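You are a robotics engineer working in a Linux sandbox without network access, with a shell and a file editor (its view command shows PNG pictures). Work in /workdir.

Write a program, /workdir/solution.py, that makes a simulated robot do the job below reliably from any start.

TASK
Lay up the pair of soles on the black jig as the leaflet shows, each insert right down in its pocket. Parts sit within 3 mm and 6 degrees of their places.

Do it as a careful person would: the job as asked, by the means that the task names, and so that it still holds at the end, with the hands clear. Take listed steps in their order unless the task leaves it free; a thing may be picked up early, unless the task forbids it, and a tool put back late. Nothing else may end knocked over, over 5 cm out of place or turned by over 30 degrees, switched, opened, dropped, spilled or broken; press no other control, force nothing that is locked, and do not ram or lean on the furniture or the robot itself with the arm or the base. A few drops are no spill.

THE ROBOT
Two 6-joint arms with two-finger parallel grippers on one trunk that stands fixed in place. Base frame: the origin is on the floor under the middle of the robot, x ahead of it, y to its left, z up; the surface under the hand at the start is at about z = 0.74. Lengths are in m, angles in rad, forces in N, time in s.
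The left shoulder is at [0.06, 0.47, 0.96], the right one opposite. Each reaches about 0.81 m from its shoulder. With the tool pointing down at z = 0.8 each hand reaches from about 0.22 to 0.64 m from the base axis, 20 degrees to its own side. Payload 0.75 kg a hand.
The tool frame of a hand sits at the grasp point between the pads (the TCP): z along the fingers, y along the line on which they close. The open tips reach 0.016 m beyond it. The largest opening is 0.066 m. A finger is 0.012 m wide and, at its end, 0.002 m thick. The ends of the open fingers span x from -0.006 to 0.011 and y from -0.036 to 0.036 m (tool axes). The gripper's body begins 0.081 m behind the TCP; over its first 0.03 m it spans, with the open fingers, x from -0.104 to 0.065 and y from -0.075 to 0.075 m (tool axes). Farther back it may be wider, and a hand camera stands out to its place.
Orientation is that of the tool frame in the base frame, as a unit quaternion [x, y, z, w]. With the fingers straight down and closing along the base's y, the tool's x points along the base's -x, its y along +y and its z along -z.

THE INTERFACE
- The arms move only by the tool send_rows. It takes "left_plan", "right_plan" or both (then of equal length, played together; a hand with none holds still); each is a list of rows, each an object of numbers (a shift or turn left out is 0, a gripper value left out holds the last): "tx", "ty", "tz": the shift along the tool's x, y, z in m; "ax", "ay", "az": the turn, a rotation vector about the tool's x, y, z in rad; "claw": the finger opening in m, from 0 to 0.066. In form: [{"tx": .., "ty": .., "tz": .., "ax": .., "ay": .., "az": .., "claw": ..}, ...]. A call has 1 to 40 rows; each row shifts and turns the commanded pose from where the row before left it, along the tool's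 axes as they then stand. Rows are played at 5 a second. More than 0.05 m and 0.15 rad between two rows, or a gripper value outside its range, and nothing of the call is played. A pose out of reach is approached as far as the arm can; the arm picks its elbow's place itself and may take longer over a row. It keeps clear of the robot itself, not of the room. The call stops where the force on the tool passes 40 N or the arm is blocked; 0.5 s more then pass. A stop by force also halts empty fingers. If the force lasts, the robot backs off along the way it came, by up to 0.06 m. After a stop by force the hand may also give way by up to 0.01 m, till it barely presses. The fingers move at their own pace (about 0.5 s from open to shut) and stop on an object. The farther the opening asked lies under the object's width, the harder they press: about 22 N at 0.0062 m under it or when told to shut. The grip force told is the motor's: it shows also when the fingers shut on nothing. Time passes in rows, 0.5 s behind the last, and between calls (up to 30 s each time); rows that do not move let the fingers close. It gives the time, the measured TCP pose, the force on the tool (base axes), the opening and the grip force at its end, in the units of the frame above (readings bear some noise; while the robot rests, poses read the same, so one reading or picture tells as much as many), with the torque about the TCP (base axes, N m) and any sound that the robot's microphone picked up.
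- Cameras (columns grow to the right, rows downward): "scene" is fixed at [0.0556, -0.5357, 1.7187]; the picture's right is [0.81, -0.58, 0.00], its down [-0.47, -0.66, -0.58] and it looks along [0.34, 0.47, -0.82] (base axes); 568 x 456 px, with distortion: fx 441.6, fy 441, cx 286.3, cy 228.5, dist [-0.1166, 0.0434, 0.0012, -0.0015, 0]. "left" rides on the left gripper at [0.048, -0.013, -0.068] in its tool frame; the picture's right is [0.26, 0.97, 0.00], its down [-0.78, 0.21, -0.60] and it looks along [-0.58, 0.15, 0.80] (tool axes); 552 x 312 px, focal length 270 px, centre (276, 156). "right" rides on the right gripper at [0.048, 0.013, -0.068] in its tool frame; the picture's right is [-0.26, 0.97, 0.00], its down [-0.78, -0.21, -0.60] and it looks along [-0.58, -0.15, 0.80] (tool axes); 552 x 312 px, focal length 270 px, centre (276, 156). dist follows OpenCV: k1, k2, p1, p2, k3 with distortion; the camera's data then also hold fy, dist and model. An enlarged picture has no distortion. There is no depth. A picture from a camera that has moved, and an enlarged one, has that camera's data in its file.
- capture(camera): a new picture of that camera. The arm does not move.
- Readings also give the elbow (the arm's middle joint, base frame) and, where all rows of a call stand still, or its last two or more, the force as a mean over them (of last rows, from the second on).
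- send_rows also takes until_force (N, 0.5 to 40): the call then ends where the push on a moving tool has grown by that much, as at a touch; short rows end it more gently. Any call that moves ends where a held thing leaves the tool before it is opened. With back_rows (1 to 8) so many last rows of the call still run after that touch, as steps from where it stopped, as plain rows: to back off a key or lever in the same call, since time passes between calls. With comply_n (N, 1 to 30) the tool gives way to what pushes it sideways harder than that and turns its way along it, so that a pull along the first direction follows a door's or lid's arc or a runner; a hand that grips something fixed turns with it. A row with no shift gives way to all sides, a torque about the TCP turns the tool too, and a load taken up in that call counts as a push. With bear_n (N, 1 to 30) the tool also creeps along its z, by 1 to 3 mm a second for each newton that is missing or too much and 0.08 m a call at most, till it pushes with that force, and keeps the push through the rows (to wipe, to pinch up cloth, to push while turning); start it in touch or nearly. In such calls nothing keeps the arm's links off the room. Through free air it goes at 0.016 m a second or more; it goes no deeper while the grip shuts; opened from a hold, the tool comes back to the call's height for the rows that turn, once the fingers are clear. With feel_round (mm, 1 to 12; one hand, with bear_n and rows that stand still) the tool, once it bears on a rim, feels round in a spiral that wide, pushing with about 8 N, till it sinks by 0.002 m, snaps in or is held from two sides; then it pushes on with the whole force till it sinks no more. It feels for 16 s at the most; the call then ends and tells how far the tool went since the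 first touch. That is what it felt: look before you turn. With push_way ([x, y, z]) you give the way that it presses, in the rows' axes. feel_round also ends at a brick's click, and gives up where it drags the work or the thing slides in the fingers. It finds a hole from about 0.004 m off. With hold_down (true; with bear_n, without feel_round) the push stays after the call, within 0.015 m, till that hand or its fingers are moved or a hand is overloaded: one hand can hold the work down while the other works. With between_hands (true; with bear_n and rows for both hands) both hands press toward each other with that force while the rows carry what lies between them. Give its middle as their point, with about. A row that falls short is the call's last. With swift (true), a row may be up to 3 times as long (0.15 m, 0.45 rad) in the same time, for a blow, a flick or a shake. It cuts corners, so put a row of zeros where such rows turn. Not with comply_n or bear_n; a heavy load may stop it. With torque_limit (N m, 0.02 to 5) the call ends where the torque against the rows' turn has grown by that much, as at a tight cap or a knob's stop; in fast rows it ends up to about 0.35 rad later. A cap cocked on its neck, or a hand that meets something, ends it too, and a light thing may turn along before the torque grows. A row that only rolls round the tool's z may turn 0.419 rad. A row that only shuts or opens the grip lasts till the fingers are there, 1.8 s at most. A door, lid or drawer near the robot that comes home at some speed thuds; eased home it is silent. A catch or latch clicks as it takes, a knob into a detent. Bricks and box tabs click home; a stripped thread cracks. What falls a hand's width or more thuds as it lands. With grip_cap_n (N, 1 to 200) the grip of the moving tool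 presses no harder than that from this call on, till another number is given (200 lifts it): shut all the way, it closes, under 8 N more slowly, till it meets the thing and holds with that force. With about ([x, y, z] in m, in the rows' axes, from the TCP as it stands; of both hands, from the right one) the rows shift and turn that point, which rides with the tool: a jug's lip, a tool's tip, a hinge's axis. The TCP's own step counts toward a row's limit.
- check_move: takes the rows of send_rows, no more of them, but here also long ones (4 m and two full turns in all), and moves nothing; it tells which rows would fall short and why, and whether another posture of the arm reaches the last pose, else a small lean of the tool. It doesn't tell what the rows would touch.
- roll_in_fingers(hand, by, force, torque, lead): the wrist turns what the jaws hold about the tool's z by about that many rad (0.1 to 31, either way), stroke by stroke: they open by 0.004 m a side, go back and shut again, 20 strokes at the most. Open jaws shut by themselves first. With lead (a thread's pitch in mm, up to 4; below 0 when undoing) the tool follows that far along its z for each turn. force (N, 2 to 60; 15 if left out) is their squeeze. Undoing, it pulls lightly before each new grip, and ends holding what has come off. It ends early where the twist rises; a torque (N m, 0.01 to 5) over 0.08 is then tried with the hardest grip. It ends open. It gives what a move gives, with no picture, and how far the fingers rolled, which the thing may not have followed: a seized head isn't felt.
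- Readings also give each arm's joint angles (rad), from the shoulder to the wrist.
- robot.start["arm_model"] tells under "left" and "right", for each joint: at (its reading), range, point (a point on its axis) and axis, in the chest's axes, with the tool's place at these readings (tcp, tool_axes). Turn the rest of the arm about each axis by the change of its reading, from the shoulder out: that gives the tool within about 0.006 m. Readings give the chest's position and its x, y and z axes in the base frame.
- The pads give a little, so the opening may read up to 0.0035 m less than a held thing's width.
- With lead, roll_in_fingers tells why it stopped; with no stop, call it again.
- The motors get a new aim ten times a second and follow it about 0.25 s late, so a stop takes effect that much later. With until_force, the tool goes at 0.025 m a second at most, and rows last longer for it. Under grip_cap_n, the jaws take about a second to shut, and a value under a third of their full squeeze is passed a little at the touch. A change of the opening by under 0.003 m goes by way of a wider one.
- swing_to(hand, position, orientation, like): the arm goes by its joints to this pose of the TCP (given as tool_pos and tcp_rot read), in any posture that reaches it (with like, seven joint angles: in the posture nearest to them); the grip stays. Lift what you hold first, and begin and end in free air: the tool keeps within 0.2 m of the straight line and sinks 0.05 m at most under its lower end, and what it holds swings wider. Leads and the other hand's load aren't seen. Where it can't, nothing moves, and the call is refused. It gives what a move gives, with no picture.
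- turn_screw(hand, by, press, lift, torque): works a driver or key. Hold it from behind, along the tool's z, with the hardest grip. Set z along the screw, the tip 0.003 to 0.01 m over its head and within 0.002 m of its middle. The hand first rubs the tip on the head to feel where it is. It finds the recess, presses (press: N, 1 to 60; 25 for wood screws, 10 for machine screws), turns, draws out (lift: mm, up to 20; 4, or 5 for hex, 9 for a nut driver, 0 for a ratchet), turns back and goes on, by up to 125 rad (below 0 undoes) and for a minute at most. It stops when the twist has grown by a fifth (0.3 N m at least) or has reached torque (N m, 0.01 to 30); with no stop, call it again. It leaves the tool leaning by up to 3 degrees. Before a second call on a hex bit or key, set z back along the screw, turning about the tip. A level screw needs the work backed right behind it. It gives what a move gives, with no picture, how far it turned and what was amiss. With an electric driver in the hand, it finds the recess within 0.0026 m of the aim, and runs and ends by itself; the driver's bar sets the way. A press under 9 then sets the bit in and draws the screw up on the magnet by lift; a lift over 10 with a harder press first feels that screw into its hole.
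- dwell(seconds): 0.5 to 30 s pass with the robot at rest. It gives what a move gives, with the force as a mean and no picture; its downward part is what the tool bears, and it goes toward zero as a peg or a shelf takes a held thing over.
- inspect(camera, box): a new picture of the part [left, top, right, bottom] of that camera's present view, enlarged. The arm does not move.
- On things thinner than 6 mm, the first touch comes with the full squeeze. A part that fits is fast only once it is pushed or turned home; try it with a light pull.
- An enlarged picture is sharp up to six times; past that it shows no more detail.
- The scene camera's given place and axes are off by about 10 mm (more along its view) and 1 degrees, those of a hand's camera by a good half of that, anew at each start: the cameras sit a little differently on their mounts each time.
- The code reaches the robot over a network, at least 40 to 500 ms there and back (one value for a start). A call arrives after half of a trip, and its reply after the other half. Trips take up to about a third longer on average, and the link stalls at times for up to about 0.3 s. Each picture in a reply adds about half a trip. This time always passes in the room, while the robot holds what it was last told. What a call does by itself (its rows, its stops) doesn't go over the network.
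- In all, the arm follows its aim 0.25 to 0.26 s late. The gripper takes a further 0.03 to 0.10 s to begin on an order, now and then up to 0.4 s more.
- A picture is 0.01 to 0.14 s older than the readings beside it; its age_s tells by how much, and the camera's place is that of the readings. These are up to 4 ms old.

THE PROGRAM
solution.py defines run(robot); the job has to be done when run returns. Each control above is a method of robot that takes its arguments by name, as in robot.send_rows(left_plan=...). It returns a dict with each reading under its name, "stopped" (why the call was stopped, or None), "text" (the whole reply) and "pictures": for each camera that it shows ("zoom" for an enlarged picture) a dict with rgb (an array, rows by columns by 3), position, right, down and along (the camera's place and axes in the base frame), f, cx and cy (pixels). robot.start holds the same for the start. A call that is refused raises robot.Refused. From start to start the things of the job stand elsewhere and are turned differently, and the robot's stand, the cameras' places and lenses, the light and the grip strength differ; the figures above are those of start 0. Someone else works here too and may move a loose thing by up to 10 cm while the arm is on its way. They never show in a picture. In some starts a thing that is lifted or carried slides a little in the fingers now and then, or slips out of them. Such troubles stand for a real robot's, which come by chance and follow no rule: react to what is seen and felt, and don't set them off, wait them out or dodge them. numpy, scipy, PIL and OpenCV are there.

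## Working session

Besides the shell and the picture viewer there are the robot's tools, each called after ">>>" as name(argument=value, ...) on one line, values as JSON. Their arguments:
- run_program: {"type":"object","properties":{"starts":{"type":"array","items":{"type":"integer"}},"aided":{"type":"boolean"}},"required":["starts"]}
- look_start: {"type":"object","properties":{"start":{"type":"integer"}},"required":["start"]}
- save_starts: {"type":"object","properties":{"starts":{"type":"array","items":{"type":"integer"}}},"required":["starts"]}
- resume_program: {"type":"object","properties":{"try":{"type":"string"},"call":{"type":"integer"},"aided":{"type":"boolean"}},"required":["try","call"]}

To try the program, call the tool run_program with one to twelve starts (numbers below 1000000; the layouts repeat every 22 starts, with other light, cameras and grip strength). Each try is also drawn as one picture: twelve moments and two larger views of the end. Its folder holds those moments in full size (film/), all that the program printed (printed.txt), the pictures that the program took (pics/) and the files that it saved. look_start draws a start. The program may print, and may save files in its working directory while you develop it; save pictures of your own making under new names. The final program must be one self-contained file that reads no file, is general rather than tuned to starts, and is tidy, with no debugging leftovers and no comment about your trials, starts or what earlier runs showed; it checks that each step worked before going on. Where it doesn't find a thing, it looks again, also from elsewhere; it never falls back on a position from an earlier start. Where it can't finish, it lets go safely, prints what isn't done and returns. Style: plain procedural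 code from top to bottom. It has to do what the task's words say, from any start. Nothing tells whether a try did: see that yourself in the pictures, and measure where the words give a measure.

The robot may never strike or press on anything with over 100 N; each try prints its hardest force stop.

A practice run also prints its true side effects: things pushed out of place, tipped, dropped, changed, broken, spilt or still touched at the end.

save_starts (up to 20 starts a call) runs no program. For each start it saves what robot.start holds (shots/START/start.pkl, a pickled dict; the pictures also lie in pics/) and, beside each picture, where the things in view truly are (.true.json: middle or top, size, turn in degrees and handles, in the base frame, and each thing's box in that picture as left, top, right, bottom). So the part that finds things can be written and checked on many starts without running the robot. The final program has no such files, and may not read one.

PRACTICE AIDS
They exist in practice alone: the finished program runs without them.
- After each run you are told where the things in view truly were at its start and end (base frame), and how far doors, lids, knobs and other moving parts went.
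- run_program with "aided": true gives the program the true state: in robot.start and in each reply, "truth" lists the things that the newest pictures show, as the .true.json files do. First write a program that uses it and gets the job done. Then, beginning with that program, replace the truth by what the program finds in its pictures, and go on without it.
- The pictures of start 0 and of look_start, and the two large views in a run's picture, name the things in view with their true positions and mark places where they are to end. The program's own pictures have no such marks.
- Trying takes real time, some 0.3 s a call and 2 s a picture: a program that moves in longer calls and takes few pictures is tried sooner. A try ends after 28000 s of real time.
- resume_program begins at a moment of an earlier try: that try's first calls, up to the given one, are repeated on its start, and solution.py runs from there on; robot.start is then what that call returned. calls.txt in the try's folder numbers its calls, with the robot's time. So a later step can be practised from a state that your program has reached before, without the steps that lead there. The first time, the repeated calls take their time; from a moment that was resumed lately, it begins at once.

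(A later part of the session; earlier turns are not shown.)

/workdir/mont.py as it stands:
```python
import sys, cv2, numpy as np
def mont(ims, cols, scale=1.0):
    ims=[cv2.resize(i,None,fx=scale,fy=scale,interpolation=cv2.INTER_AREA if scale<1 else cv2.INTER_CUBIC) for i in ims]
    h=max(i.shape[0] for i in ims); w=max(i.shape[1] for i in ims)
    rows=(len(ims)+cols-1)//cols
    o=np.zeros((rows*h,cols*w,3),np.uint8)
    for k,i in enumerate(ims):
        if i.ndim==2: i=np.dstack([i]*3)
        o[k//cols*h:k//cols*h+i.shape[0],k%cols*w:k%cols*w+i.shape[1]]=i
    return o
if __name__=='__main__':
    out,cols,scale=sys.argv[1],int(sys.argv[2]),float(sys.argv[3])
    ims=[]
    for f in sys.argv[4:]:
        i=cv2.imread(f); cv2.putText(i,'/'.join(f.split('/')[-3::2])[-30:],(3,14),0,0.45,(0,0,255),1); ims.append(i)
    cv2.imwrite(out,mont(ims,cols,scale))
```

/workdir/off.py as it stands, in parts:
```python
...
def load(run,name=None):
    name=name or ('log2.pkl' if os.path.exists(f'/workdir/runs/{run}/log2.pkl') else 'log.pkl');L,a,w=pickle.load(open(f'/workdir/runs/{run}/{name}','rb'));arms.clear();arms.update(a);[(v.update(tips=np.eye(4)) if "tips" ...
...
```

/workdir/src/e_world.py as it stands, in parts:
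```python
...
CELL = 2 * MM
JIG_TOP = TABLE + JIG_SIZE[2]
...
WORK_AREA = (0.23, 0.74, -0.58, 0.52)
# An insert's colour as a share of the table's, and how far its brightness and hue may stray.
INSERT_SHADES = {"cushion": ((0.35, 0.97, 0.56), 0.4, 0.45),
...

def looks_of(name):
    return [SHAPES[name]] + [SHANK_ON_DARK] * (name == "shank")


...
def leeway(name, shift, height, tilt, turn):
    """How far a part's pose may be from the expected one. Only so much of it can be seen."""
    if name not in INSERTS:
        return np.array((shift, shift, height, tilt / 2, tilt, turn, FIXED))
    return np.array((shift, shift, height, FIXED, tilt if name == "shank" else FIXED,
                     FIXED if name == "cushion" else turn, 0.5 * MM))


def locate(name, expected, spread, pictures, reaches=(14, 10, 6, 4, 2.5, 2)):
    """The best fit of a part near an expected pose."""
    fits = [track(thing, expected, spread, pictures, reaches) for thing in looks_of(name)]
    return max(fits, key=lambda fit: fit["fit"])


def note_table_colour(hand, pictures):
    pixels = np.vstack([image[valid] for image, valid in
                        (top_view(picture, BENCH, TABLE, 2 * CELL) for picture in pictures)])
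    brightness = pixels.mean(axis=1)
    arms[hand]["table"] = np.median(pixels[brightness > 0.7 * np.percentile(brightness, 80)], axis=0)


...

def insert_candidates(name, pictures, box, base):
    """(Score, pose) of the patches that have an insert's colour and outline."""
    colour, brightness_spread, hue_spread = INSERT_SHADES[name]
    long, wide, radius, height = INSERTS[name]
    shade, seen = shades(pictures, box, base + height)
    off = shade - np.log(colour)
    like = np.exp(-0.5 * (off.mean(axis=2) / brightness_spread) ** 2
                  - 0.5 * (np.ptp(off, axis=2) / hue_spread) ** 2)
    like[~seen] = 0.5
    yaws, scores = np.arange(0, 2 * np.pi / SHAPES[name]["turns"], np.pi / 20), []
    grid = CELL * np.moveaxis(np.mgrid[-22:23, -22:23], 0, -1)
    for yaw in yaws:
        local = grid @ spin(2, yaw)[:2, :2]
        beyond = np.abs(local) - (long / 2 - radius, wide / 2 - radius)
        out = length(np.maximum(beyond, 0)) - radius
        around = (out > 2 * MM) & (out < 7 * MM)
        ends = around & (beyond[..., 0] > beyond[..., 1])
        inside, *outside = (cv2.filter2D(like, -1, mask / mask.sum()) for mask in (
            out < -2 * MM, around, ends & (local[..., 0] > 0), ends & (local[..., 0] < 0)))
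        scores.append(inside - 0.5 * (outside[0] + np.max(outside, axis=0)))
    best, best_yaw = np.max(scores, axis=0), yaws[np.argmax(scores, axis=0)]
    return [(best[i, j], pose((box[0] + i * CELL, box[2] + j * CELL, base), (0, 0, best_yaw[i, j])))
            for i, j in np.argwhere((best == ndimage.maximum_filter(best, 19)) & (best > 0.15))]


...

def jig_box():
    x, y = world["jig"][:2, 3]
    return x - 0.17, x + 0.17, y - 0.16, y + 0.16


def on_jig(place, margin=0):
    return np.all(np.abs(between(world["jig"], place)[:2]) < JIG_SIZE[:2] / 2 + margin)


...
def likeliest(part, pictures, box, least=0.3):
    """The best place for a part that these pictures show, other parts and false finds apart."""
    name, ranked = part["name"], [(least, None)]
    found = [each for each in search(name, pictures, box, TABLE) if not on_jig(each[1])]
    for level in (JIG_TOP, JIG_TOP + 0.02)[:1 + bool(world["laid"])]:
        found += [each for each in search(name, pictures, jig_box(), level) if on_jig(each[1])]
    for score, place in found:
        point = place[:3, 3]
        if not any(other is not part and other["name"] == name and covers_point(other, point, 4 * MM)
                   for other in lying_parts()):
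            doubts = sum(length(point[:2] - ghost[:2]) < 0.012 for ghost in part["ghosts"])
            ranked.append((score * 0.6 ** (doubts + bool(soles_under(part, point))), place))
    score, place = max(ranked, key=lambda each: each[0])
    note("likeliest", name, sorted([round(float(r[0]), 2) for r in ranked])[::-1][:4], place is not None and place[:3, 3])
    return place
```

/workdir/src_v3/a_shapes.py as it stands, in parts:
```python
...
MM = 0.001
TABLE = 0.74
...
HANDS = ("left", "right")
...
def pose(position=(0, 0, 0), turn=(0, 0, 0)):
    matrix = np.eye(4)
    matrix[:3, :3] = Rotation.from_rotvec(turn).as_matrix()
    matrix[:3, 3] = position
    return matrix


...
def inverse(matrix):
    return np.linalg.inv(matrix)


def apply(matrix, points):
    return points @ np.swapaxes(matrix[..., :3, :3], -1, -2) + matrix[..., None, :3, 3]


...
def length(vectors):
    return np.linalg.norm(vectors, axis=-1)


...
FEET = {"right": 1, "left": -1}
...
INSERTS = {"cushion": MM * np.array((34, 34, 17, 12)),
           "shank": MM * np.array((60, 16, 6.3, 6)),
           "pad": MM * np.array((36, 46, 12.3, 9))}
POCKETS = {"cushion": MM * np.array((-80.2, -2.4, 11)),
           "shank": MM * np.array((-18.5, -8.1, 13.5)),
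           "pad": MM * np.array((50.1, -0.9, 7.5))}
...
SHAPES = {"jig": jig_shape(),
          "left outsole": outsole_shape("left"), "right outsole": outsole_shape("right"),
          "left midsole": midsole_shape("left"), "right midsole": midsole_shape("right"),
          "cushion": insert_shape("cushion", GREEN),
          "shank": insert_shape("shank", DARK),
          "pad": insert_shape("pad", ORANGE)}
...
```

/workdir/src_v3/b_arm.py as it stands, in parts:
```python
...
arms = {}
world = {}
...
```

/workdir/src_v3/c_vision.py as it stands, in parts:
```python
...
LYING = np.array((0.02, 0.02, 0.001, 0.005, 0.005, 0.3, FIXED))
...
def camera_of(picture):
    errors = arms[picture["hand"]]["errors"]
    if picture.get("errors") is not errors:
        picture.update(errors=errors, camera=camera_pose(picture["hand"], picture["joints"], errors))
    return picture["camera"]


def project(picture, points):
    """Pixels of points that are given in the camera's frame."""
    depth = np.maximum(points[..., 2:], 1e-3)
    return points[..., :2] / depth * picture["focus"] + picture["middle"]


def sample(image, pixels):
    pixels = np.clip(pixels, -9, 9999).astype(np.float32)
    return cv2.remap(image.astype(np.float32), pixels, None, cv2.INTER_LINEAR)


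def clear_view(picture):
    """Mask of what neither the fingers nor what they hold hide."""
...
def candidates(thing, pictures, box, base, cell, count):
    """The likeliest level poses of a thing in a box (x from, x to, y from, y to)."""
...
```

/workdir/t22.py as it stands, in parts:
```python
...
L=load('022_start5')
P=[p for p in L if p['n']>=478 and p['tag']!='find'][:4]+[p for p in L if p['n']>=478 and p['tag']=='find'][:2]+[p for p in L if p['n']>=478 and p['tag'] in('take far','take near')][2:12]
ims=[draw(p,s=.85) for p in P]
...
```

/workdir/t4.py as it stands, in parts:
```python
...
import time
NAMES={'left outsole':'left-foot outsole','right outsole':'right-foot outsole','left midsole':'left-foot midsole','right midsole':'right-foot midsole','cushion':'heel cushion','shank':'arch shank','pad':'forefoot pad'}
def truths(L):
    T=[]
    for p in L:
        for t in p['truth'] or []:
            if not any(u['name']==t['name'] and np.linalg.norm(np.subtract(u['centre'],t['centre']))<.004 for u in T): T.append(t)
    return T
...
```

View /workdir/start0/pics/000_scene.png

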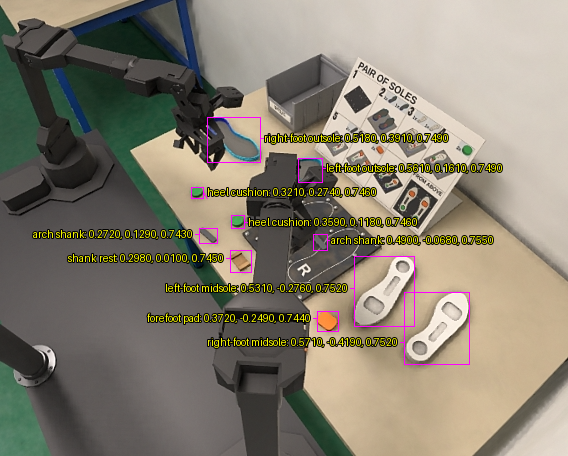

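```bash
cd /workdir && cut -c1-190 runs/022_start5/notes.txt | tail -150
```

```text
878.0   look shank 1 fit 0.98 seen 1.00 wider 0.44 [  0.0428   0.665    1.2051   0.     -46.4331   6.2604] z 0.7412
880.9   look shank 2 fit 0.98 seen 2.00 wider -0.24 [ 0.1681 -0.8637 -3.3575  0.     20.5909 -5.5835] z 0.7379
889.3   gripped [-1.8526  0.5504 -0.4041] [-1.862   0.8419 -0.5081] width 14.8 of 16.0
899.9   held fit 0.65 seen 0.65 wider 0.33 [ 0.5635  0.4241  0.308  -0.001  16.0895  1.5027]
902.5   held fit 1.00 seen 0.62 wider 0.10 [ -0.4693  -0.1517   0.0063  -0.     -12.6133   0.1365]
902.5   seat fit 1.00 seen 0.63 [-0.2793  0.0477 -0.0003  0.     -0.      2.2582]
907.7   over [ 0.7308 -0.4632  8.2279  2.1713 -0.2952  3.0644]
907.7   SPOILED (np.float64(1.2516785674181574), np.float64(-4.019563608676392), np.float64(0.1))
909.2   in [ 1.7376  0.5482  5.5595  5.5513 -4.584   6.0752] depth 3.7
921.7   pressed [-1.5589  2.5174 -5.5411] [2.1, 2.8, 6.3]
927.1   seat fit 0.84 seen 0.66 [-0.0825 -0.2158 -0.0002  0.     -0.      1.5012]
927.1   seat fit 0.85 seen 0.61 [-0.0337 -0.0138 -0.0002 -0.     -0.     -1.7684]
927.1   CHECK shank right near True out 0.7 at [-27.4472  -6.7642] mean -1.8 proud -5.5 {'centre': [0.466, -0.128, 0.778], 'yaw': -3.0, 'tilt': 3, 'foot_top_z': [0.773, 0.782]}
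927.1   look shank 2 fit 0.47 seen 2.00 wider -0.52 [  0.8568   3.1254  -0.4135   0.2638  70.7252 -92.6382] z 0.7690
950.5 likeliest shank [0.34, 0.34, 0.3, 0.26] [0.3939 0.0448 0.772 ]
950.5 plan shank right cost 1.5 take 0.0 lean 0.52 True [ 0.4658 -0.1173  0.7694] 0.0
958.0   look shank 1 fit 0.35 seen 1.00 wider -0.14 [-10.9442  -9.8043  -1.9651  -0.0026   9.6887 -54.6508] z 0.7700
976.9 likeliest shank [0.3, 0.21, 0.16, 0.16] False
1031.2 likeliest shank [0.28, 0.26, 0.25, 0.23] [0.726 0.068 0.74 ]
1031.2 plan shank left cost inf take inf lean 0.15 True [ 0.4658 -0.1173  0.7694] 0.0
1064.8 likeliest shank [0.42, 0.3, 0.21, 0.16] [ 0.4579 -0.1492  0.752 ]
1064.8 plan shank right cost 18.0 take 18.0 lean 0.42 True [ 0.4658 -0.1173  0.7694] 0.0
1086.2   look shank 1 fit 0.73 seen 1.00 wider -0.11 [  2.7982   5.6175  -1.8362  -0.0064  27.7588 -73.7985] z 0.7502
1089.0   look shank 2 fit 0.61 seen 2.00 wider -0.62 [ 0.9758  3.9783 -2.6335 -0.0035 -5.0138  3.2391] z 0.7475
1096.6 CALL 541 send_rows stopped in row 3 (right hand): the force on the tool passed its limit at 58 N (the readings are from after the stop); the commanded pose is now the measured one tim
1096.6   blocked [ -9.408   -0.8723 -26.5136]
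1098.7 plan shank right cost 18.2 take 18.1 lean 0.30 True [ 0.4658 -0.1173  0.7694] 0.0
1110.0   look shank 1 fit 0.79 seen 1.00 wider -0.45 [ -2.6777   4.1551  -5.5622  -0.0029 -13.3792   4.6057] z 0.7419
1112.8   look shank 2 fit 0.55 seen 2.00 wider -0.98 [  5.5014  -6.1458 -26.7708  -0.0124  33.3925   6.6262] z 0.7152
1130.7 likeliest shank [0.3, 0.24, 0.21, 0.18] False
1184.9 likeliest shank [0.26, 0.25, 0.25, 0.21] [0.726 0.34  0.74 ]
1184.9 plan shank left cost 25.8 take 18.0 lean 0.61 False [0.35 0.13 0.74] 1.31
1209.7   look shank 1 fit 0.19 seen 1.00 wider 0.07 [  1.4016 -13.4405   2.5062  -0.2099 -13.3929 257.9409] z 0.7425
1223.5 likeliest shank [0.3, 0.23, 0.16, 0.09] False
1277.9 likeliest shank [0.25, 0.23, 0.23, 0.21] False
1340.1 likeliest shank [0.2, 0.17, 0.17, 0.17] [0.3539 0.0068 0.772 ]
1340.1 plan shank right cost 0.0 take 0.0 lean 0.42 True [ 0.4658 -0.1173  0.7694] 0.0
1358.4   look shank 1 fit 0.50 seen 1.00 wider 0.02 [  -4.7212    2.5764    1.2385   -0.13    -18.7159 -153.9799] z 0.7732
1382.7 likeliest shank [0.3, 0.21, 0.12, 0.11] False
1435.8 likeliest shank [0.25, 0.22, 0.18, 0.18] False
1496.6 likeliest shank [0.24, 0.22, 0.21, 0.2] [ 0.4699 -0.1732  0.752 ]
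1496.6 plan shank right cost 0.0 take 0.0 lean 0.42 True [ 0.4658 -0.1173  0.7694] 0.0
1508.4   look shank 1 fit 0.44 seen 1.00 wider 0.13 [-1.0668 -9.3821  1.6794 -0.0231 11.782   6.3324] z 0.7537
1531.7 likeliest shank [0.32, 0.32, 0.3, 0.26] [0.4379 0.0628 0.752 ]
1531.7 plan shank left cost 6.7 take 0.0 lean 0.42 False [0.35 0.13 0.74] 1.31
1549.7   look shank 1 fit 0.23 seen 1.00 wider 0.07 [  13.3502   -1.3337    2.0686    0.0067   -7.8603 -455.4001] z 0.7541
1572.5 likeliest shank [0.3, 0.18, 0.14, 0.1] False
1625.4 likeliest shank [0.25, 0.2, 0.2, 0.19] False
1684.1 likeliest shank [0.22, 0.22, 0.21, 0.16] [ 0.722 -0.042  0.74 ]
1684.1 plan shank left cost inf take inf lean 0.15 True [ 0.4658 -0.1173  0.7694] 0.0
1714.5 likeliest shank [0.39, 0.3, 0.27, 0.25] [0.4419 0.0488 0.772 ]
1714.5 plan shank right cost 3.7 take 3.0 lean 0.70 True [ 0.4658 -0.1173  0.7694] 0.0
1719.0   look shank 1 fit 0.67 seen 1.00 wider 0.38 [ -1.4304 -16.911    5.9433  -0.0014 -21.1728  24.8166] z 0.7779
1721.8   look shank 2 fit 0.62 seen 2.00 wider 0.72 [ -1.1609   1.5214  -8.4969   0.0025 -16.248   -1.9971] z 0.7694
1721.8   moved [ -2.4486 -15.4166  -2.5768   0.       0.      22.8261]
1721.8 plan shank right cost 7.1 take 6.9 lean 0.61 True [ 0.4658 -0.1173  0.7694] 0.0
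1727.1   look shank 1 fit 0.62 seen 1.00 wider 0.46 [  1.4193  -1.7177   6.0412  -0.0007 -22.6574  -3.654 ] z 0.7755
1730.0   look shank 2 fit 0.62 seen 2.00 wider 0.82 [-0.6253  1.5748 -5.7026  0.0003 13.8747 10.6035] z 0.7697
1738.3   gripped [-0.8545 -0.974  -1.3225] [-0.5995 -0.6611 -0.6293] width 15.6 of 16.0
1740.1 CALL 812 send_rows stopped in row 6 (right hand): the held thing left the tool; the commanded pose is now the measured one time_s: 1740.1 left_tool_pos: [0.3351, 0.3785, 0.9838] left_
1740.1   NOT HELD 0.0001
1743.0 plan shank right cost 6.8 take 5.8 lean 0.61 True [ 0.4658 -0.1173  0.7694] 0.0
1748.1   look shank 1 fit 0.62 seen 1.00 wider 0.49 [  0.9428  -1.1281   6.1205   0.008  -24.1655 -16.3912] z 0.7759
1751.1   look shank 2 fit 0.62 seen 2.00 wider 0.82 [-1.9388  1.7202 -6.4954  0.0001  0.1904  5.4355] z 0.7693
1759.1   gripped [ 0.2438  0.6974 -0.39  ] [ 0.6406  1.0096 -0.2905] width 14.1 of 16.0
1763.8   held fit 0.48 seen 0.60 wider 0.25 [ -2.741    0.0898   0.1533  -0.0001   0.3519 -26.3274]
1766.6   held fit 0.45 seen 0.60 wider 0.03 [ -3.0836  -0.321    0.0407  -0.0002   5.4174 -38.6784]
1766.6   seat fit 0.67 seen 0.84 [-0.0611  0.3617 -0.0002 -0.     -0.      0.6161]
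1774.6   over [  4.705    7.6337  19.0172  50.8811 -75.4149  43.3487]
1780.0   held fit 0.39 seen 0.65 wider 0.14 [ -4.8599   0.0515   0.0681   0.0014   7.6037 -53.4384]
1780.0   seat fit 0.67 seen 0.83 [-0.0073 -0.0363 -0.0002 -0.     -0.      1.052 ]
1788.2   over [  4.3885   5.8364  18.6353  45.7196 -66.0059  32.0184]
1793.4   held fit 0.39 seen 0.65 wider -0.06 [ 0.5882 -1.7104 -0.0199 -0.0258 -2.1321 76.9698]
1793.4   seat fit 0.64 seen 0.82 [ 0.0087 -0.006  -0.0002 -0.     -0.     -0.1972]
1796.4   held fit 0.38 seen 0.67 wider -0.08 [ 0.0739 -1.1987 -0.0023 -0.0112  0.6693 39.0502]
1804.4   laid [ 0.04    0.504   0.6068  5.0226 -3.7499 -2.4729]
1817.5   pressed [1.4118 0.7016 0.1092] [-0.9, 0.7, 11.9]
1823.5   look right midsole 2 fit 0.96 seen 1.41 wider 0.00 [ 1.3952  0.852   0.0458 -3.5272 -3.741   1.0312] z 0.7559
1823.5   CHECK right midsole side 1.7 up 0.5 mean 0.1 proud 0.1 {'centre': [0.482, -0.111, 0.768], 'yaw': 0.0, 'tilt': 0, 'foot_top_z': [0.756, 0.779]}
1823.5 plan shank right cost 7.3 take 7.0 lean 0.61 True [ 0.4672 -0.1169  0.7694] 0.01
1829.1   look shank 1 fit 0.67 seen 1.00 wider 0.53 [  0.5018  -1.1209   6.016   -0.0036 -19.8162 -17.3436] z 0.7753
1832.1   look shank 2 fit 0.64 seen 2.00 wider 0.78 [-0.2178  1.2317 -4.751  -0.0003 17.1835 11.5368] z 0.7706
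1840.5   gripped [-1.0268 -0.1967  0.3539] [ 0.2826 -0.8919  0.0551] width 14.2 of 16.0
1842.2 CALL 875 send_rows stopped in row 6 (right hand): the held thing left the tool; the commanded pose is now the measured one time_s: 1842.2 left_tool_pos: [0.3352, 0.3786, 0.9835] left_
1842.2   NOT HELD 0.0
1845.6 plan shank right cost 5.6 take 4.6 lean 0.61 True [ 0.4672 -0.1169  0.7694] 0.01
1850.6   look shank 1 fit 0.67 seen 1.00 wider 0.41 [ -1.0373  -2.7889   5.4787   0.0023 -14.6911  -8.9487] z 0.7761
1853.6   look shank 2 fit 0.61 seen 2.00 wider 0.78 [-0.7167  1.7174 -6.1175 -0.0037 -0.3949 11.0086] z 0.7699
1861.7   gripped [-1.2513 -1.2064  0.738 ] [-1.9744  0.6966  0.6413] width 14.0 of 16.0
1866.3   held fit 0.41 seen 0.67 wider 0.17 [ -2.8351   0.378    0.068   -0.0049   5.7263 -27.8981]
1869.1   held fit 0.39 seen 0.69 wider -0.22 [-0.9143 -1.7585 -0.0303  0.0001  2.2385 47.0847]
1869.1   seat fit 0.69 seen 0.79 [-0.8318  0.0859 -0.0001 -0.      0.      0.4068]
1876.9   over [  3.8502   7.4519  18.6126  50.9993 -65.46    41.6222]
1882.1   held fit 0.43 seen 0.62 wider 0.19 [ -7.7175  -0.0122   0.1201  -0.0005  11.4299 -60.4783]
1882.1   seat fit 0.68 seen 0.79 [ 0.0187 -0.0749 -0.0001  0.     -0.      0.2251]
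1889.8   over [  4.4517   4.9737  18.4173  43.2564 -55.591   26.0555]
1894.5   held fit 0.45 seen 0.60 wider 0.35 [ -7.2968   0.084    0.2241   0.0065  11.1807 -41.287 ]
1894.5   seat fit 0.67 seen 0.79 [-0.0108  0.0061 -0.0001  0.      0.      0.192 ]
1902.4   over [  4.6333   4.8558  18.2137  38.1559 -58.1392  22.1487]
1907.2   held fit 0.27 seen 0.62 wider 0.08 [ -1.8415   0.0628   0.0163   0.0006   1.7001 -58.7691]
1907.2   seat fit 0.65 seen 0.79 [-0.0075  0.0096 -0.0001  0.      0.     -0.3136]
1915.0   over [  3.8097   5.4318  18.1114  36.9501 -55.7108  26.2269]
1919.7   held fit 0.30 seen 0.62 wider 0.09 [ -3.664    0.2763   0.0437  -0.0028   1.3346 -51.677 ]
1919.7   seat fit 0.67 seen 0.79 [-0.0023 -0.0116 -0.      0.     -0.     -0.1027]
1927.4   over [  4.0961   4.8412  17.8084  38.1823 -53.8846  22.4887]
1932.2   held fit 0.24 seen 0.60 wider 0.08 [  2.0874  -0.7583   0.0458   0.0036  -5.9345 119.2693]
1932.2   seat fit 0.66 seen 0.79 [ 0.0018 -0.0018 -0.      0.     -0.     -0.1026]
1939.9   over [  3.6367   4.7236  17.9126  37.5949 -47.9091  24.3728]
1941.5 CALL 938 send_rows stopped in row 5 (right hand): the force on the tool passed its limit at 40 N (the readings are from after the stop); the commanded pose is now the measured one tim
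1941.5   in [  6.0917   6.2955  18.3367  36.3884 -64.2398  34.8288] depth 0.0
1954.9   pressed [-0.5235 -2.8959 -4.9293] [-9.3, -10.5, 6.2]
1960.7   seat fit 0.91 seen 0.81 [ 1.0858 -0.0578 -0.0002  0.     -0.     -2.1062]
1960.7   seat fit 0.83 seen 0.66 [-0.1208 -0.064  -0.0002 -0.     -0.     -1.5299]
1960.7   CHECK shank right near True out 0.1 at [1.2413 7.9997] mean -0.2 proud -4.9 {'centre': [0.495, -0.108, 0.776], 'yaw': 11.0, 'tilt': 3, 'foot_top_z': [0.772, 0.781]}
1960.7   look shank 2 fit 0.76 seen 2.00 wider 0.58 [ 0.7783 -0.0061  0.1558 -0.     47.2691 -2.5789] z 0.7696
1960.7 plan shank right cost 4.6 take 4.6 lean 0.52 True [ 0.4673 -0.117   0.7694] 0.0
1966.3   look shank 1 fit 0.77 seen 1.00 wider 0.38 [-0.4108 -0.3191  1.2841 -0.0001 25.3042  3.4162] z 0.7709
1969.1   look shank 2 fit 0.77 seen 2.00 wider 0.58 [  0.2241   0.4692  -1.4132  -0.     -21.9005  -3.026 ] z 0.7694
1977.6   gripped [-0.8269 -0.7176  0.5622] [-2.3621  0.7781 -0.1466] width 0.0 of 16.0
1977.6   NOT HELD 0.0
1980.6 plan shank right cost 4.9 take 4.7 lean 0.10 True [ 0.4673 -0.117   0.7694] 0.0
1990.9   look shank 1 fit 0.69 seen 1.00 wider 0.39 [-5.875   0.7215  7.2421 -0.0129 45.4638 -9.135 ] z 0.7767
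1993.6   look shank 2 fit 0.81 seen 1.77 wider 0.63 [  3.6425  -1.2505  -5.5454   0.0017 -16.6396   2.7485] z 0.7710
2001.9   gripped [ 0.7876 -0.3062  0.2536] [-0.515  -0.4078 -0.9504] width 0.0 of 16.0
2001.9   NOT HELD 0.0
2005.4 plan shank right cost 2.8 take 2.1 lean 0.52 True [ 0.4673 -0.117   0.7694] 0.0
2013.2   look shank 1 fit 0.96 seen 1.00 wider 0.40 [ -2.1169  -0.8266   1.4371  -0.0003 -15.1836 -17.9387] z 0.7724
2016.0   look shank 2 fit 0.96 seen 2.00 wider 0.63 [-0.2217  0.7705 -2.7083 -0.     54.3958 16.9773] z 0.7697
2024.3   gripped [-0.7466  0.1174  0.4847] [-1.4684 -0.0772 -0.7313] width 0.2 of 16.0
2024.3   NOT HELD 0.0002
2027.8 plan shank right cost 4.9 take 3.9 lean 0.10 True [ 0.4673 -0.117   0.7694] 0.0
2038.8   look shank 1 fit 1.00 seen 0.75 wider 0.36 [ 1.5824  1.0005  4.466   0.     -6.297  -9.9519] z 0.7742
2041.5   look shank 2 fit 1.00 seen 1.58 wider 0.64 [ -1.2656  -0.8388  -3.5992   0.     -37.646    8.3359] z 0.7706
2051.1   gripped [-0.3926 -0.3341  0.6913] [-1.4946 -0.33   -0.9248] width 0.0 of 16.0
2051.1   NOT HELD 0.0
2054.7 plan shank right cost 3.8 take 2.3 lean 0.52 True [ 0.4673 -0.117   0.7694] 0.0
2061.2   look shank 1 fit 0.96 seen 1.00 wider 0.43 [  0.1907  -1.1835   1.9969   0.0002  -9.9379 -11.7893] z 0.7726
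2064.0   look shank 2 fit 0.98 seen 2.00 wider 0.66 [-0.4187  0.9176 -3.1438 -0.     54.7807 15.201 ] z 0.7694
2072.4   gripped [-0.9677 -0.5537  0.736 ] [-2.8835  0.0358 -1.2869] width 0.0 of 16.0
2072.4   NOT HELD 0.0
2076.4 plan shank right cost 5.8 take 4.0 lean 0.10 True [ 0.4673 -0.117   0.7694] 0.0
2086.2   look shank 1 fit 1.00 seen 0.65 wider 0.39 [ 1.1556  0.2541  4.8635 -0.      3.6095 -9.9718] z 0.7743
2089.0   look shank 2 fit 1.00 seen 1.35 wider 0.64 [ -0.9886  -0.7913  -3.3255   0.     -40.9039   7.5777] z 0.7709
2097.0   gripped [-0.0454  0.5577  0.5763] [-0.5449  0.2536 -0.9371] width 0.2 of 16.0
2097.0   NOT HELD 0.0002
2100.8 plan shank right cost 3.9 take 3.9 lean 0.42 True [ 0.4673 -0.117   0.7694] 0.0
2107.4   look shank 1 fit 0.98 seen 1.00 wider 0.45 [  0.569   -1.0269   1.1506   0.     -15.1763 -13.6622] z 0.7721
2110.2   look shank 2 fit 0.98 seen 2.00 wider 0.68 [-0.2766  0.8528 -2.9646  0.     56.3467 16.2131] z 0.7691
2120.9   gripped [0.0812 0.3301 0.7986] [-2.606   0.3024 -4.048 ] width 0.2 of 16.0
2120.9   NOT HELD 0.0002
```

```bash
cd /workdir && cp -r src src_v4 && python - <<'EOF'
import re
s=open('src/e_world.py').read()
old=s[s.index("# An insert's colour as a share"):s.index("def looks_of")]
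s=s.replace(old,'''# An insert's hue against the table's (blue over red, green over grey) and how far it strays.
HUES = {"cushion": ((0.42, 0.5), (0.25, 0.2)), "shank": ((0.26, -0.035), (0.035, 0.03)),
        "pad": ((-1.2, 0.08), (0.4, 0.15))}


''')
old=s[s.index("def insert_candidates"):s.index("def jig_box")]
s=s.replace(old,'''def likeness(name, picture, colour):
    """How well a colour in a picture suits an insert, from 0 to 1."""
    shade = np.log((colour + 1) / arms[picture["hand"]]["table"])
    usual, spread = HUES[name]
    hue = np.array((shade[2] - shade[0], shade[1] - shade.mean()))
    return np.exp(-0.5 * np.sum(((hue - usual) / spread) ** 2))


def patches(picture):
    """The outline and the colour of each small, evenly coloured patch of a picture."""
    if "patches" not in picture:
        picture["patches"], mask = [], clear_view(picture)
        smooth = cv2.GaussianBlur(np.log(np.float32(picture["rgb"]) + 20), (0, 0), 0.8)
        slope = np.sqrt(np.square(np.gradient(smooth, axis=(0, 1))).mean(axis=3).sum(axis=0))
        for level in (0.008, 0.012, 0.018, 0.027, 0.04, 0.06):
            _, labels, stats, _ = cv2.connectedComponentsWithStats(
                np.uint8(slope < level) & mask, connectivity=4)
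            for label in np.flatnonzero((stats[:, 4] > 100) & (stats[:, 4] < 30000)):
                x, y, wide, high, _ = stats[label]
                window = np.s_[y:y + high, x:x + wide]
                inside = labels[window] == label
                rims = cv2.findContours(np.uint8(inside), cv2.RETR_EXTERNAL, cv2.CHAIN_APPROX_NONE)[0]
                picture["patches"].append((max(rims, key=len)[:, 0] + (x, y),
                                           np.median(picture["rgb"][window][inside], axis=0)))
    return picture["patches"]


def insert_candidates(name, picture, base):
    """(Score, pose) of the patches that have an insert's colour and, at this height, its size."""
    long, wide, radius, height = INSERTS[name]
    camera, found = camera_of(picture), []
    for rim, colour in patches(picture):
        score = likeness(name, picture, colour)
        rays = np.c_[(rim - picture["middle"]) / picture["focus"], np.ones(len(rim))] @ camera[:3, :3].T
        if score < 0.05 or rays[:, 2].max() > -0.3:
            continue
        points = camera[:2, 3] + rays[:, :2] / rays[:, 2:] * (base + height - camera[2, 3])
        points = np.float32(points / MM)
        middle, sides, angle = cv2.minAreaRect(points)
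        angle += 90 * ((sides[0] < sides[1]) != (long < wide))
        short = np.sort((long, wide)) / MM - np.sort(sides)
        filled = cv2.contourArea(points) / (np.prod(sides) + 1) / (1 - 0.86 * radius ** 2 / long / wide)
        score *= np.exp(-0.5 * np.sum(((short - 4) / (4, 5)) ** 2) - 0.5 * (max(0.95 - filled, 0) / 0.12) ** 2)
        if score > 0.05:
            found.append((score, pose((*np.multiply(middle, MM), base), (0, 0, np.radians(angle)))))
    return sorted(found, key=lambda each: -each[0])


def gap(first, second):
    """How far two places are apart, seen from above."""
    return length(first[:2, 3] - second[:2, 3])


def shows(picture, place):
    pixel = project(picture, apply(inverse(camera_of(picture)), place[None, None, :3, 3]))
    return sample(clear_view(picture), pixel).item() > 0.5


def search_insert(name, pictures, box, base):
    """(Score, pose) of the places in a box where the pictures agree on an insert at this height."""
    sightings, found = [insert_candidates(name, picture, base) for picture in pictures], []
    for _, guess in sorted(itertools.chain(*sightings), key=lambda each: -each[0]):
        inside = np.all((guess[:2, 3] > box[::2]) & (guess[:2, 3] < box[1::2]))
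        if not inside or len(found) > 7 or any(gap(guess, place) < 0.008 for _, place in found):
            continue
        votes = []
        for picture, seen in zip(pictures, sightings):
            near = [each for each in seen if gap(guess, each[1]) < 0.008]
            if near:
                fit = locate(name, near[0][1], leeway(name, 0.005, 0.002, 0.2, 0.2), [picture], (6, 4, 3, 2))
                votes.append(np.sqrt(near[0][0]) * fit["fit"])
            elif shows(picture, guess):
                votes.append(0)
        found.append(((np.max(votes) + 2 * np.sum(votes)) / (2 * len(votes) + 1.5), guess))
    return found


def search_sole(name, pictures, box, base):
    """(Score, pose) of whatever looks like such a sole lying at this height in a box."""
    found = []
    for score, guess in candidates(SHAPES[name], pictures, box, base, 2 * CELL, 3):
        fits = [locate(name, guess, LYING, [picture], (6, 4, 3, 2)) for picture in pictures]
        shares = [fit["fit"] * min(1, fit["seen"] / 0.5) for fit in fits]
        found.append((score * max(shares), fits[np.argmax(shares)]["pose"]))
    return found


''')
s=s.replace('''    name, ranked = part["name"], [(least, None)]
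''','''    name, ranked = part["name"], [(least, None)]
    search = search_insert if name in INSERTS else search_sole
''')
open('src/e_world.py','w').write(s)
EOF
cat > t26.py <<'EOF'
from off import *
from t4 import truths,NAMES
import time
def note(*a): pass
import off; off.note=note
for run in sys.argv[1:]:
    L=load(run);P=[p for p in L if p['tag']=='survey'];L=[p for p in L if p['tag'] in('survey','jig')];T=truths(L);t0=time.time()
    for h in HANDS: note_table_colour(h,[p for p in P if p['hand']==h])
    offs=world['jig'][:3,3]*(1,1,0)-((.482 if world['jig'][0,3]<.5 else .532),-.05,0)
    for name in INSERTS:
        pics=L if name=='shank' else P
        F=[e for e in search_insert(name,pics,WORK_AREA,TABLE) if not on_jig(e[1])]+[e for e in search_insert(name,pics,jig_box(),JIG_TOP) if on_jig(e[1])]
        F.sort(key=lambda e:-e[0])
        o=[]
        for sc,pl in F[:5]:
            d=min(np.linalg.norm(pl[:2,3]-offs[:2]-u['centre'][:2]) for u in T if u['name']==NAMES[name])
            o.append(f"{sc:.2f}({d*1000:.0f})" if d<.015 else f"{sc:.2f}X[{pl[0,3]:.2f},{pl[1,3]:.2f}]")
        print(run,name,*o)
    print(round(time.time()-t0,1))
EOF
python t26.py 009_start{0,1,2,3,5,8,9,10} 022_start{1,2,3,5}
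```

```text
009_start0 cushion 0.60(3) 0.55(4)
009_start0 shank 0.72(0) 0.43(3) 0.02X[0.51,-0.16]
009_start0 pad 0.79(2) 0.60(3)
8.0
009_start1 cushion 0.63(2) 0.62(3)
009_start1 shank 0.78(2) 0.34(5) 0.02X[0.50,-0.14]
009_start1 pad 0.73(8) 0.68(5)
9.8
009_start2 cushion 0.61(1) 0.47(1)
009_start2 shank 0.54(1) 0.50(3) 0.42(7) 0.28X[0.57,0.09]
009_start2 pad 0.84(2) 0.69(4)
6.8
009_start3 cushion 0.65(8) 0.60(4) 0.03X[0.28,0.03]
009_start3 shank 0.75(0) 0.48(6) 0.03X[0.66,-0.06]
009_start3 pad 0.82(6) 0.27(3)
7.8
009_start5 cushion 0.68(1) 0.42(2)
009_start5 shank 0.68(1) 0.64(2) 0.02X[0.51,-0.15] 0.01X[0.51,0.06]
009_start5 pad 0.74(2) 0.53(2)
8.7
009_start8 cushion 0.71(0) 0.68(2)
009_start8 shank 0.77(1) 0.41(0)
009_start8 pad 0.79(3) 0.78(1)
7.4
009_start9 cushion 0.76(2) 0.74(1)
009_start9 shank 0.73(1) 0.21(2)
009_start9 pad 0.83(3) 0.77(1)
9.2
009_start10 cushion 0.59(3) 0.56(2)
009_start10 shank 0.57(1) 0.29(4) 0.28(7) 0.10(13)
009_start10 pad 0.70(0) 0.41(3) 0.03X[0.29,0.02]
9.1
022_start1 cushion 0.63(4) 0.54(3)
022_start1 shank 0.68(2) 0.49(5) 0.02X[0.42,-0.08] 0.02X[0.60,-0.03] 0.01X[0.56,-0.14]
022_start1 pad 0.66(6) 0.59(8)
11.0
022_start2 cushion 0.57(1) 0.43(1)
022_start2 shank 0.58(3) 0.53(1) 0.28X[0.58,0.08] 0.08X[0.66,-0.06] 0.02X[0.50,-0.22]
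022_start2 pad 0.89(4) 0.87(2)
8.7
022_start3 cushion 0.77(7) 0.62(5) 0.03X[0.28,0.03]
022_start3 shank 0.77(0) 0.64(6)
022_start3 pad 0.69(5) 0.22(3)
9.9
022_start5 cushion 0.79(0) 0.39(2)
022_start5 shank 0.63(1) 0.59(1)
022_start5 pad 0.53(1) 0.53(2)
8.6
```

```bash
cd /workdir && cat > t27.py <<'EOF'
from off import *
from t4 import truths,NAMES
import time
def note(*a): pass
import off; off.note=note
for run in sys.argv[1:]:
    L=load(run)
    offs=world['jig'][:3,3]*(1,1,0)-((.482 if world['jig'][0,3]<.5 else .532),-.05,0)
    groups=[]
    for p in L:
        if p['tag'] not in ('find','check'): continue
        if groups and groups[-1][-1]['tag']==p['tag'] and p['n']-groups[-1][-1]['n']<=3 and len(groups[-1])!=(2 if len(groups)<2 or p['tag']=='check' or len(groups[-2])>2 or groups[-2][0]['tag']=='check' or groups[-1][0]['n']-groups[-2][-1]['n']>3 else 14): groups[-1].append(p)
        else: groups.append([p])
    for pics in groups:
        if pics[0]['tag']=='check' and run!='022_start5': continue
        T=truths(pics)
        for name in ['shank']:
            F=[e for e in search_insert(name,pics,WORK_AREA,TABLE) if not on_jig(e[1])]+[e for lv in (JIG_TOP,JIG_TOP+.02) for e in search_insert(name,pics,jig_box(),lv) if on_jig(e[1])]
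            F.sort(key=lambda e:-e[0])
            o=[]
            for sc,pl in F[:6]:
                d=min([np.linalg.norm(pl[:2,3]-offs[:2]-u['centre'][:2]) for u in T if u['name']==NAMES[name]]+[9])
                o.append((f"{sc:.2f}({d*1000:.0f})" if d<.015 else f"{sc:.2f}X")+f"[{pl[0,3]:.2f},{pl[1,3]:.2f},{pl[2,3]:.3f}]")
            print(run,pics[0]['n'],pics[0]['tag'],len(pics),[u['centre'] for u in T if u['name']==NAMES[name]],*o)
EOF
python t27.py 022_start{5,1,2,3} | cut -c1-260 | head -70
```

```text
022_start5 76 find 2 [[0.262, -0.024, 0.743], [0.469, -0.03, 0.755]] 0.78(1)[0.47,-0.03,0.752] 0.40(10)[0.47,-0.04,0.772] 0.28(11)[0.48,-0.04,0.772]
022_start5 82 find 14 [[0.262, -0.024, 0.743], [0.469, -0.03, 0.755]] 0.63(1)[0.26,-0.02,0.740] 0.37(12)[0.48,-0.02,0.772] 0.35(1)[0.47,-0.03,0.752]
022_start5 188 check 2 [[0.262, -0.024, 0.743], [0.406, -0.32, 0.743]]
022_start5 227 check 2 [[0.262, -0.024, 0.743], [0.406, -0.32, 0.743]]
022_start5 260 check 2 [[0.262, -0.024, 0.743], [0.406, -0.32, 0.743]] 0.53(2)[0.27,-0.02,0.740]
022_start5 298 check 2 [[0.262, -0.024, 0.743], [0.406, -0.32, 0.743]] 0.50(3)[0.27,-0.02,0.740]
022_start5 341 check 2 [[0.262, -0.024, 0.743], [0.406, -0.32, 0.743]]
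022_start5 381 check 2 [[0.262, -0.024, 0.743], [0.406, -0.32, 0.743]] 0.46(1)[0.27,-0.02,0.740]
022_start5 414 check 2 [[0.262, -0.024, 0.743], [0.406, -0.32, 0.743]]
022_start5 447 check 2 [[0.262, -0.024, 0.743], [0.406, -0.32, 0.743]]
022_start5 479 check 2 [[0.262, -0.024, 0.743], [0.466, -0.128, 0.778]] 0.73(1)[0.47,-0.13,0.772] 0.15(6)[0.47,-0.12,0.752] 0.08(5)[0.47,-0.13,0.752]
022_start5 484 find 2 [[0.262, -0.024, 0.743], [0.466, -0.128, 0.778]] 0.76(1)[0.47,-0.13,0.772] 0.47(8)[0.48,-0.12,0.752] 0.43(6)[0.46,-0.12,0.752]
022_start5 492 find 2 [[0.262, -0.024, 0.743], [0.466, -0.128, 0.778]] 0.73(1)[0.26,-0.02,0.740]
022_start5 497 find 14 [[0.262, -0.024, 0.743], [0.466, -0.128, 0.778]] 0.64(1)[0.26,-0.02,0.740] 0.63(1)[0.47,-0.13,0.772] 0.35(5)[0.46,-0.12,0.752] 0.27(15)[0.47,-0.14,0.752] 0.17X[0.48,-0.11,0.752] 0.03X[0.43,0.06,0.752]
022_start5 528 find 2 [[0.262, -0.024, 0.743], [0.466, -0.128, 0.778]] 0.56(1)[0.47,-0.13,0.772] 0.34X[0.46,-0.15,0.752]
022_start5 548 find 2 [[0.262, -0.024, 0.743], [0.472, -0.118, 0.775]] 0.72(1)[0.47,-0.12,0.772] 0.42(7)[0.47,-0.11,0.752] 0.34(9)[0.48,-0.11,0.752]
022_start5 554 find 14 [[0.262, -0.024, 0.743], [0.472, -0.118, 0.775]] 0.62(1)[0.26,-0.02,0.740] 0.46(1)[0.47,-0.12,0.772] 0.37(11)[0.46,-0.11,0.752] 0.17X[0.48,-0.10,0.752] 0.09(11)[0.48,-0.13,0.752]
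022_start5 587 find 2 [[0.262, -0.024, 0.743], [0.472, -0.118, 0.775]]
022_start5 591 find 14 [[0.262, -0.024, 0.743], [0.472, -0.118, 0.775]] 0.63(1)[0.26,-0.02,0.740] 0.47(1)[0.47,-0.12,0.772] 0.35(11)[0.46,-0.11,0.752] 0.17X[0.48,-0.10,0.752] 0.09(10)[0.47,-0.13,0.752] 0.04X[0.43,0.06,0.752]
022_start5 621 find 2 [[0.262, -0.024, 0.743], [0.472, -0.118, 0.775]]
022_start5 625 find 12 [[0.262, -0.024, 0.743], [0.472, -0.118, 0.775]] 0.54(1)[0.48,-0.12,0.772] 0.49(2)[0.27,-0.02,0.740] 0.30(7)[0.48,-0.11,0.752] 0.17X[0.48,-0.10,0.752] 0.14(12)[0.47,-0.11,0.752] 0.10X[0.48,-0.14,0.752]
022_start5 653 find 2 [[0.262, -0.024, 0.743], [0.472, -0.118, 0.775]] 0.68(1)[0.26,-0.02,0.740]
022_start5 658 find 14 [[0.262, -0.024, 0.743], [0.472, -0.118, 0.775]] 0.64(1)[0.26,-0.02,0.740] 0.48(1)[0.47,-0.12,0.772] 0.38(11)[0.46,-0.11,0.752] 0.18X[0.48,-0.10,0.752] 0.09(10)[0.48,-0.13,0.752] 0.04X[0.43,0.06,0.752]
022_start5 688 find 2 [[0.262, -0.024, 0.743], [0.472, -0.118, 0.775]]
022_start5 692 find 12 [[0.262, -0.024, 0.743], [0.472, -0.118, 0.775]] 0.53(1)[0.48,-0.12,0.772] 0.46(2)[0.27,-0.02,0.740] 0.31(7)[0.48,-0.11,0.752] 0.24(12)[0.47,-0.11,0.752] 0.17X[0.48,-0.10,0.752] 0.10X[0.48,-0.14,0.752]
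022_start5 720 find 2 [[0.262, -0.024, 0.743], [0.472, -0.118, 0.775]] 0.71(1)[0.47,-0.12,0.772] 0.38(10)[0.48,-0.11,0.752] 0.35(10)[0.47,-0.11,0.752]
022_start5 729 find 2 [[0.262, -0.024, 0.743], [0.472, -0.118, 0.775]]
022_start5 734 find 14 [[0.262, -0.024, 0.743], [0.472, -0.118, 0.775]] 0.62(1)[0.26,-0.02,0.740] 0.47(1)[0.47,-0.12,0.772] 0.34(12)[0.46,-0.11,0.752] 0.34(5)[0.47,-0.11,0.752] 0.17X[0.48,-0.10,0.752] 0.09(11)[0.46,-0.12,0.772]
022_start5 764 find 2 [[0.262, -0.024, 0.743], [0.472, -0.118, 0.775]]
022_start5 768 find 14 [[0.262, -0.024, 0.743], [0.472, -0.118, 0.775]] 0.61(2)[0.27,-0.02,0.740] 0.42(1)[0.47,-0.12,0.772] 0.22(7)[0.47,-0.11,0.752] 0.16(8)[0.47,-0.12,0.752] 0.15(8)[0.48,-0.11,0.752] 0.10X[0.47,-0.10,0.752]
022_start5 862 check 2 [[0.262, -0.024, 0.743], [0.475, -0.118, 0.775]] 0.70(1)[0.48,-0.12,0.772] 0.49(3)[0.48,-0.12,0.752] 0.40(2)[0.27,-0.02,0.740]
022_start5 948 check 2 [[0.262, -0.024, 0.743], [0.495, -0.108, 0.776]] 0.57(1)[0.50,-0.11,0.772] 0.14(1)[0.50,-0.11,0.752] 0.11(10)[0.50,-0.10,0.752]
022_start2 72 find 2 [[0.344, -0.246, 0.743], [0.568, 0.07, 0.755]] 0.82(2)[0.57,0.07,0.752] 0.36(3)[0.35,-0.24,0.740]
022_start2 78 find 14 [[0.344, -0.246, 0.743], [0.568, 0.07, 0.755]] 0.69(2)[0.35,-0.24,0.740] 0.65(2)[0.57,0.07,0.752]
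022_start2 108 find 2 [[0.344, -0.246, 0.743], [0.568, 0.07, 0.755]] 0.65(1)[0.57,0.07,0.752] 0.63(2)[0.35,-0.24,0.740] 0.60(11)[0.57,0.08,0.740] 0.55X[0.57,0.06,0.772]
022_start2 331 find 2 [[0.57, 0.07, 0.755]]
022_start2 458 find 2 [[0.514, -0.117, 0.773], [0.57, 0.07, 0.755]] 0.75(3)[0.52,-0.11,0.772] 0.75(1)[0.57,0.07,0.752] 0.71X[0.51,-0.13,0.752]
022_start2 469 find 2 [[0.514, -0.117, 0.773], [0.57, 0.07, 0.755]] 0.77(2)[0.52,-0.12,0.772] 0.48(6)[0.51,-0.11,0.752] 0.46(8)[0.52,-0.11,0.752]
022_start2 475 find 14 [[0.514, -0.117, 0.773], [0.57, 0.07, 0.755]] 0.60(2)[0.57,0.07,0.752] 0.47(1)[0.52,-0.11,0.772] 0.32(3)[0.52,-0.11,0.752] 0.19X[0.57,0.06,0.772] 0.17(10)[0.57,0.08,0.740] 0.13(14)[0.52,-0.13,0.752]
022_start2 506 find 2 [[0.514, -0.117, 0.773], [0.57, 0.07, 0.755]] 0.75(1)[0.57,0.07,0.752] 0.74(4)[0.52,-0.11,0.772] 0.66X[0.51,-0.13,0.752]
022_start2 510 find 14 [[0.514, -0.117, 0.773], [0.57, 0.07, 0.755]] 0.63(2)[0.57,0.07,0.752] 0.54(4)[0.52,-0.11,0.772] 0.31(5)[0.57,0.08,0.772] 0.27(15)[0.51,-0.13,0.752] 0.19(7)[0.51,-0.11,0.752] 0.10(14)[0.52,-0.13,0.752]
022_start2 539 find 2 [[0.514, -0.117, 0.773], [0.57, 0.07, 0.755]] 0.74(3)[0.52,-0.11,0.752] 0.67(1)[0.52,-0.11,0.772] 0.59(1)[0.57,0.07,0.752] 0.56(10)[0.57,0.08,0.740] 0.49X[0.57,0.06,0.772] 0.24X[0.46,0.05,0.772]
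022_start3 73 find 2 [[0.547, -0.057, 0.755]]
022_start3 77 find 12 [[0.547, -0.057, 0.755], [0.344, -0.252, 0.749]] 0.77(0)[0.55,-0.07,0.752] 0.40(3)[0.35,-0.26,0.740] 0.33(7)[0.55,-0.08,0.772] 0.24(12)[0.55,-0.06,0.772] 0.16X[0.55,-0.04,0.772]
022_start3 184 find 2 [[0.469, -0.34, 0.743], [0.344, -0.252, 0.749]]
022_start3 308 find 2 [[0.469, -0.34, 0.743], [0.344, -0.252, 0.749]]
```

```bash
cd /workdir && cat > t28.py <<'EOF'
from off import *
from t4 import truths,NAMES
def tint(name, place, picture):
    points = np.c_[SHAPES[name]["outline"] * 0.6, SHAPES[name]["height"]]
    pixels = project(picture, apply(inverse(camera_of(picture)) @ place, points))[None]
    colours = sample(picture["rgb"], pixels)[sample(clear_view(picture), pixels) > 0.5]
    if len(colours)<10: return None
    sh=np.log((np.median(colours,axis=0)+1)/arms[picture['hand']]['table'])
    return likeness(name,picture,np.median(colours,axis=0)),sh.mean(),sh[2]-sh[0],sh[1]-sh.mean()
R={k:[] for k in list(INSERTS)+['pocket','white']}
for run in sys.argv[1:]:
    L=load(run)
    if 'table' not in arms['left']:
        for h in HANDS: note_table_colour(h,[p for p in L if p['hand']==h and p['tag']=='survey'])
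    offs=world['jig'][:3,3]*(1,1,0)-((.482 if world['jig'][0,3]<.5 else .532),-.05,0)
    for p in L:
        if p['tag'] not in ('take far','take near','check','find','insert','survey','jig'): continue
        for t in p['truth'] or []:
            name={v:k for k,v in NAMES.items()}.get(t['name'])
            if name is None or t['tilt']>5 or t['centre'][2]>.78: continue
            if name in INSERTS:
                T=pose(np.add(t['centre'],offs)-(0,0,INSERTS[name][3]/2),(0,0,np.radians(t['yaw'])))
                if length(camera_of(p)[:3,3]-T[:3,3])>.2: continue
                r=tint(name,T,p)
                if r: R[name].append(r+(p['n'],int(run.split('start')[1]),int(run[:3])))
            elif 'midsole' in name and p['tag']!='insert':
                foot=name.split()[0]
                M=pose(np.add(t['centre'],offs)-(0,0,.012),(0,0,np.radians(t['yaw'])))
                for key,d in (('pocket',0),('white',.03)):
                    T=M@pose(POCKETS['shank']*(1,FEET[foot],1)+(d,d/2*FEET[foot]*-1,0))
                    if any(u['name']=='arch shank' and length(np.subtract(u['centre'],T[:3,3]))<.04 for u in p['truth']): continue
                    if length(camera_of(p)[:3,3]-T[:3,3])>.3: continue
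                    r=tint('shank',T,p)
                    if r: R[key].append(r+(p['n'],int(run.split('start')[1]),int(run[:3])))
for k,v in R.items():
    A=np.array(v);print(k,len(A));print(np.percentile(A[:,:4],(0,2,10,50,90,98,100),axis=0))
    print(A[np.argsort(A[:,0]*(1 if k in INSERTS else -1))[:6]])
EOF
python t28.py 022_start{1,2,3,5} 017_start{0,1,3} 020_start{1,3} 009_start{8,9,10}
```

```text
Traceback (most recent call last):
  File "/workdir/t28.py", line 12, in <module>
    L=load(run)
  File "/workdir/off.py", line 10, in load
    name=name or ('log2.pkl' if os.path.exists(f'/workdir/runs/{run}/log2.pkl') else 'log.pkl');L,a,w=pickle.load(open(f'/workdir/runs/{run}/{name}','rb'));arms.clear();arms.update(a);[(v.update(tips=np.eye(4)) if "tips" not in v else 0) for v in arms.values()];world.clear();world.update(w);return L
                                                                                                                  ~~~~^^^^^^^^^^^^^^^^^^^^^^^^^^^^^^^^^^^^
FileNotFoundError: [Errno 2] No such file or directory: '/workdir/runs/020_start1/log.pkl'
```

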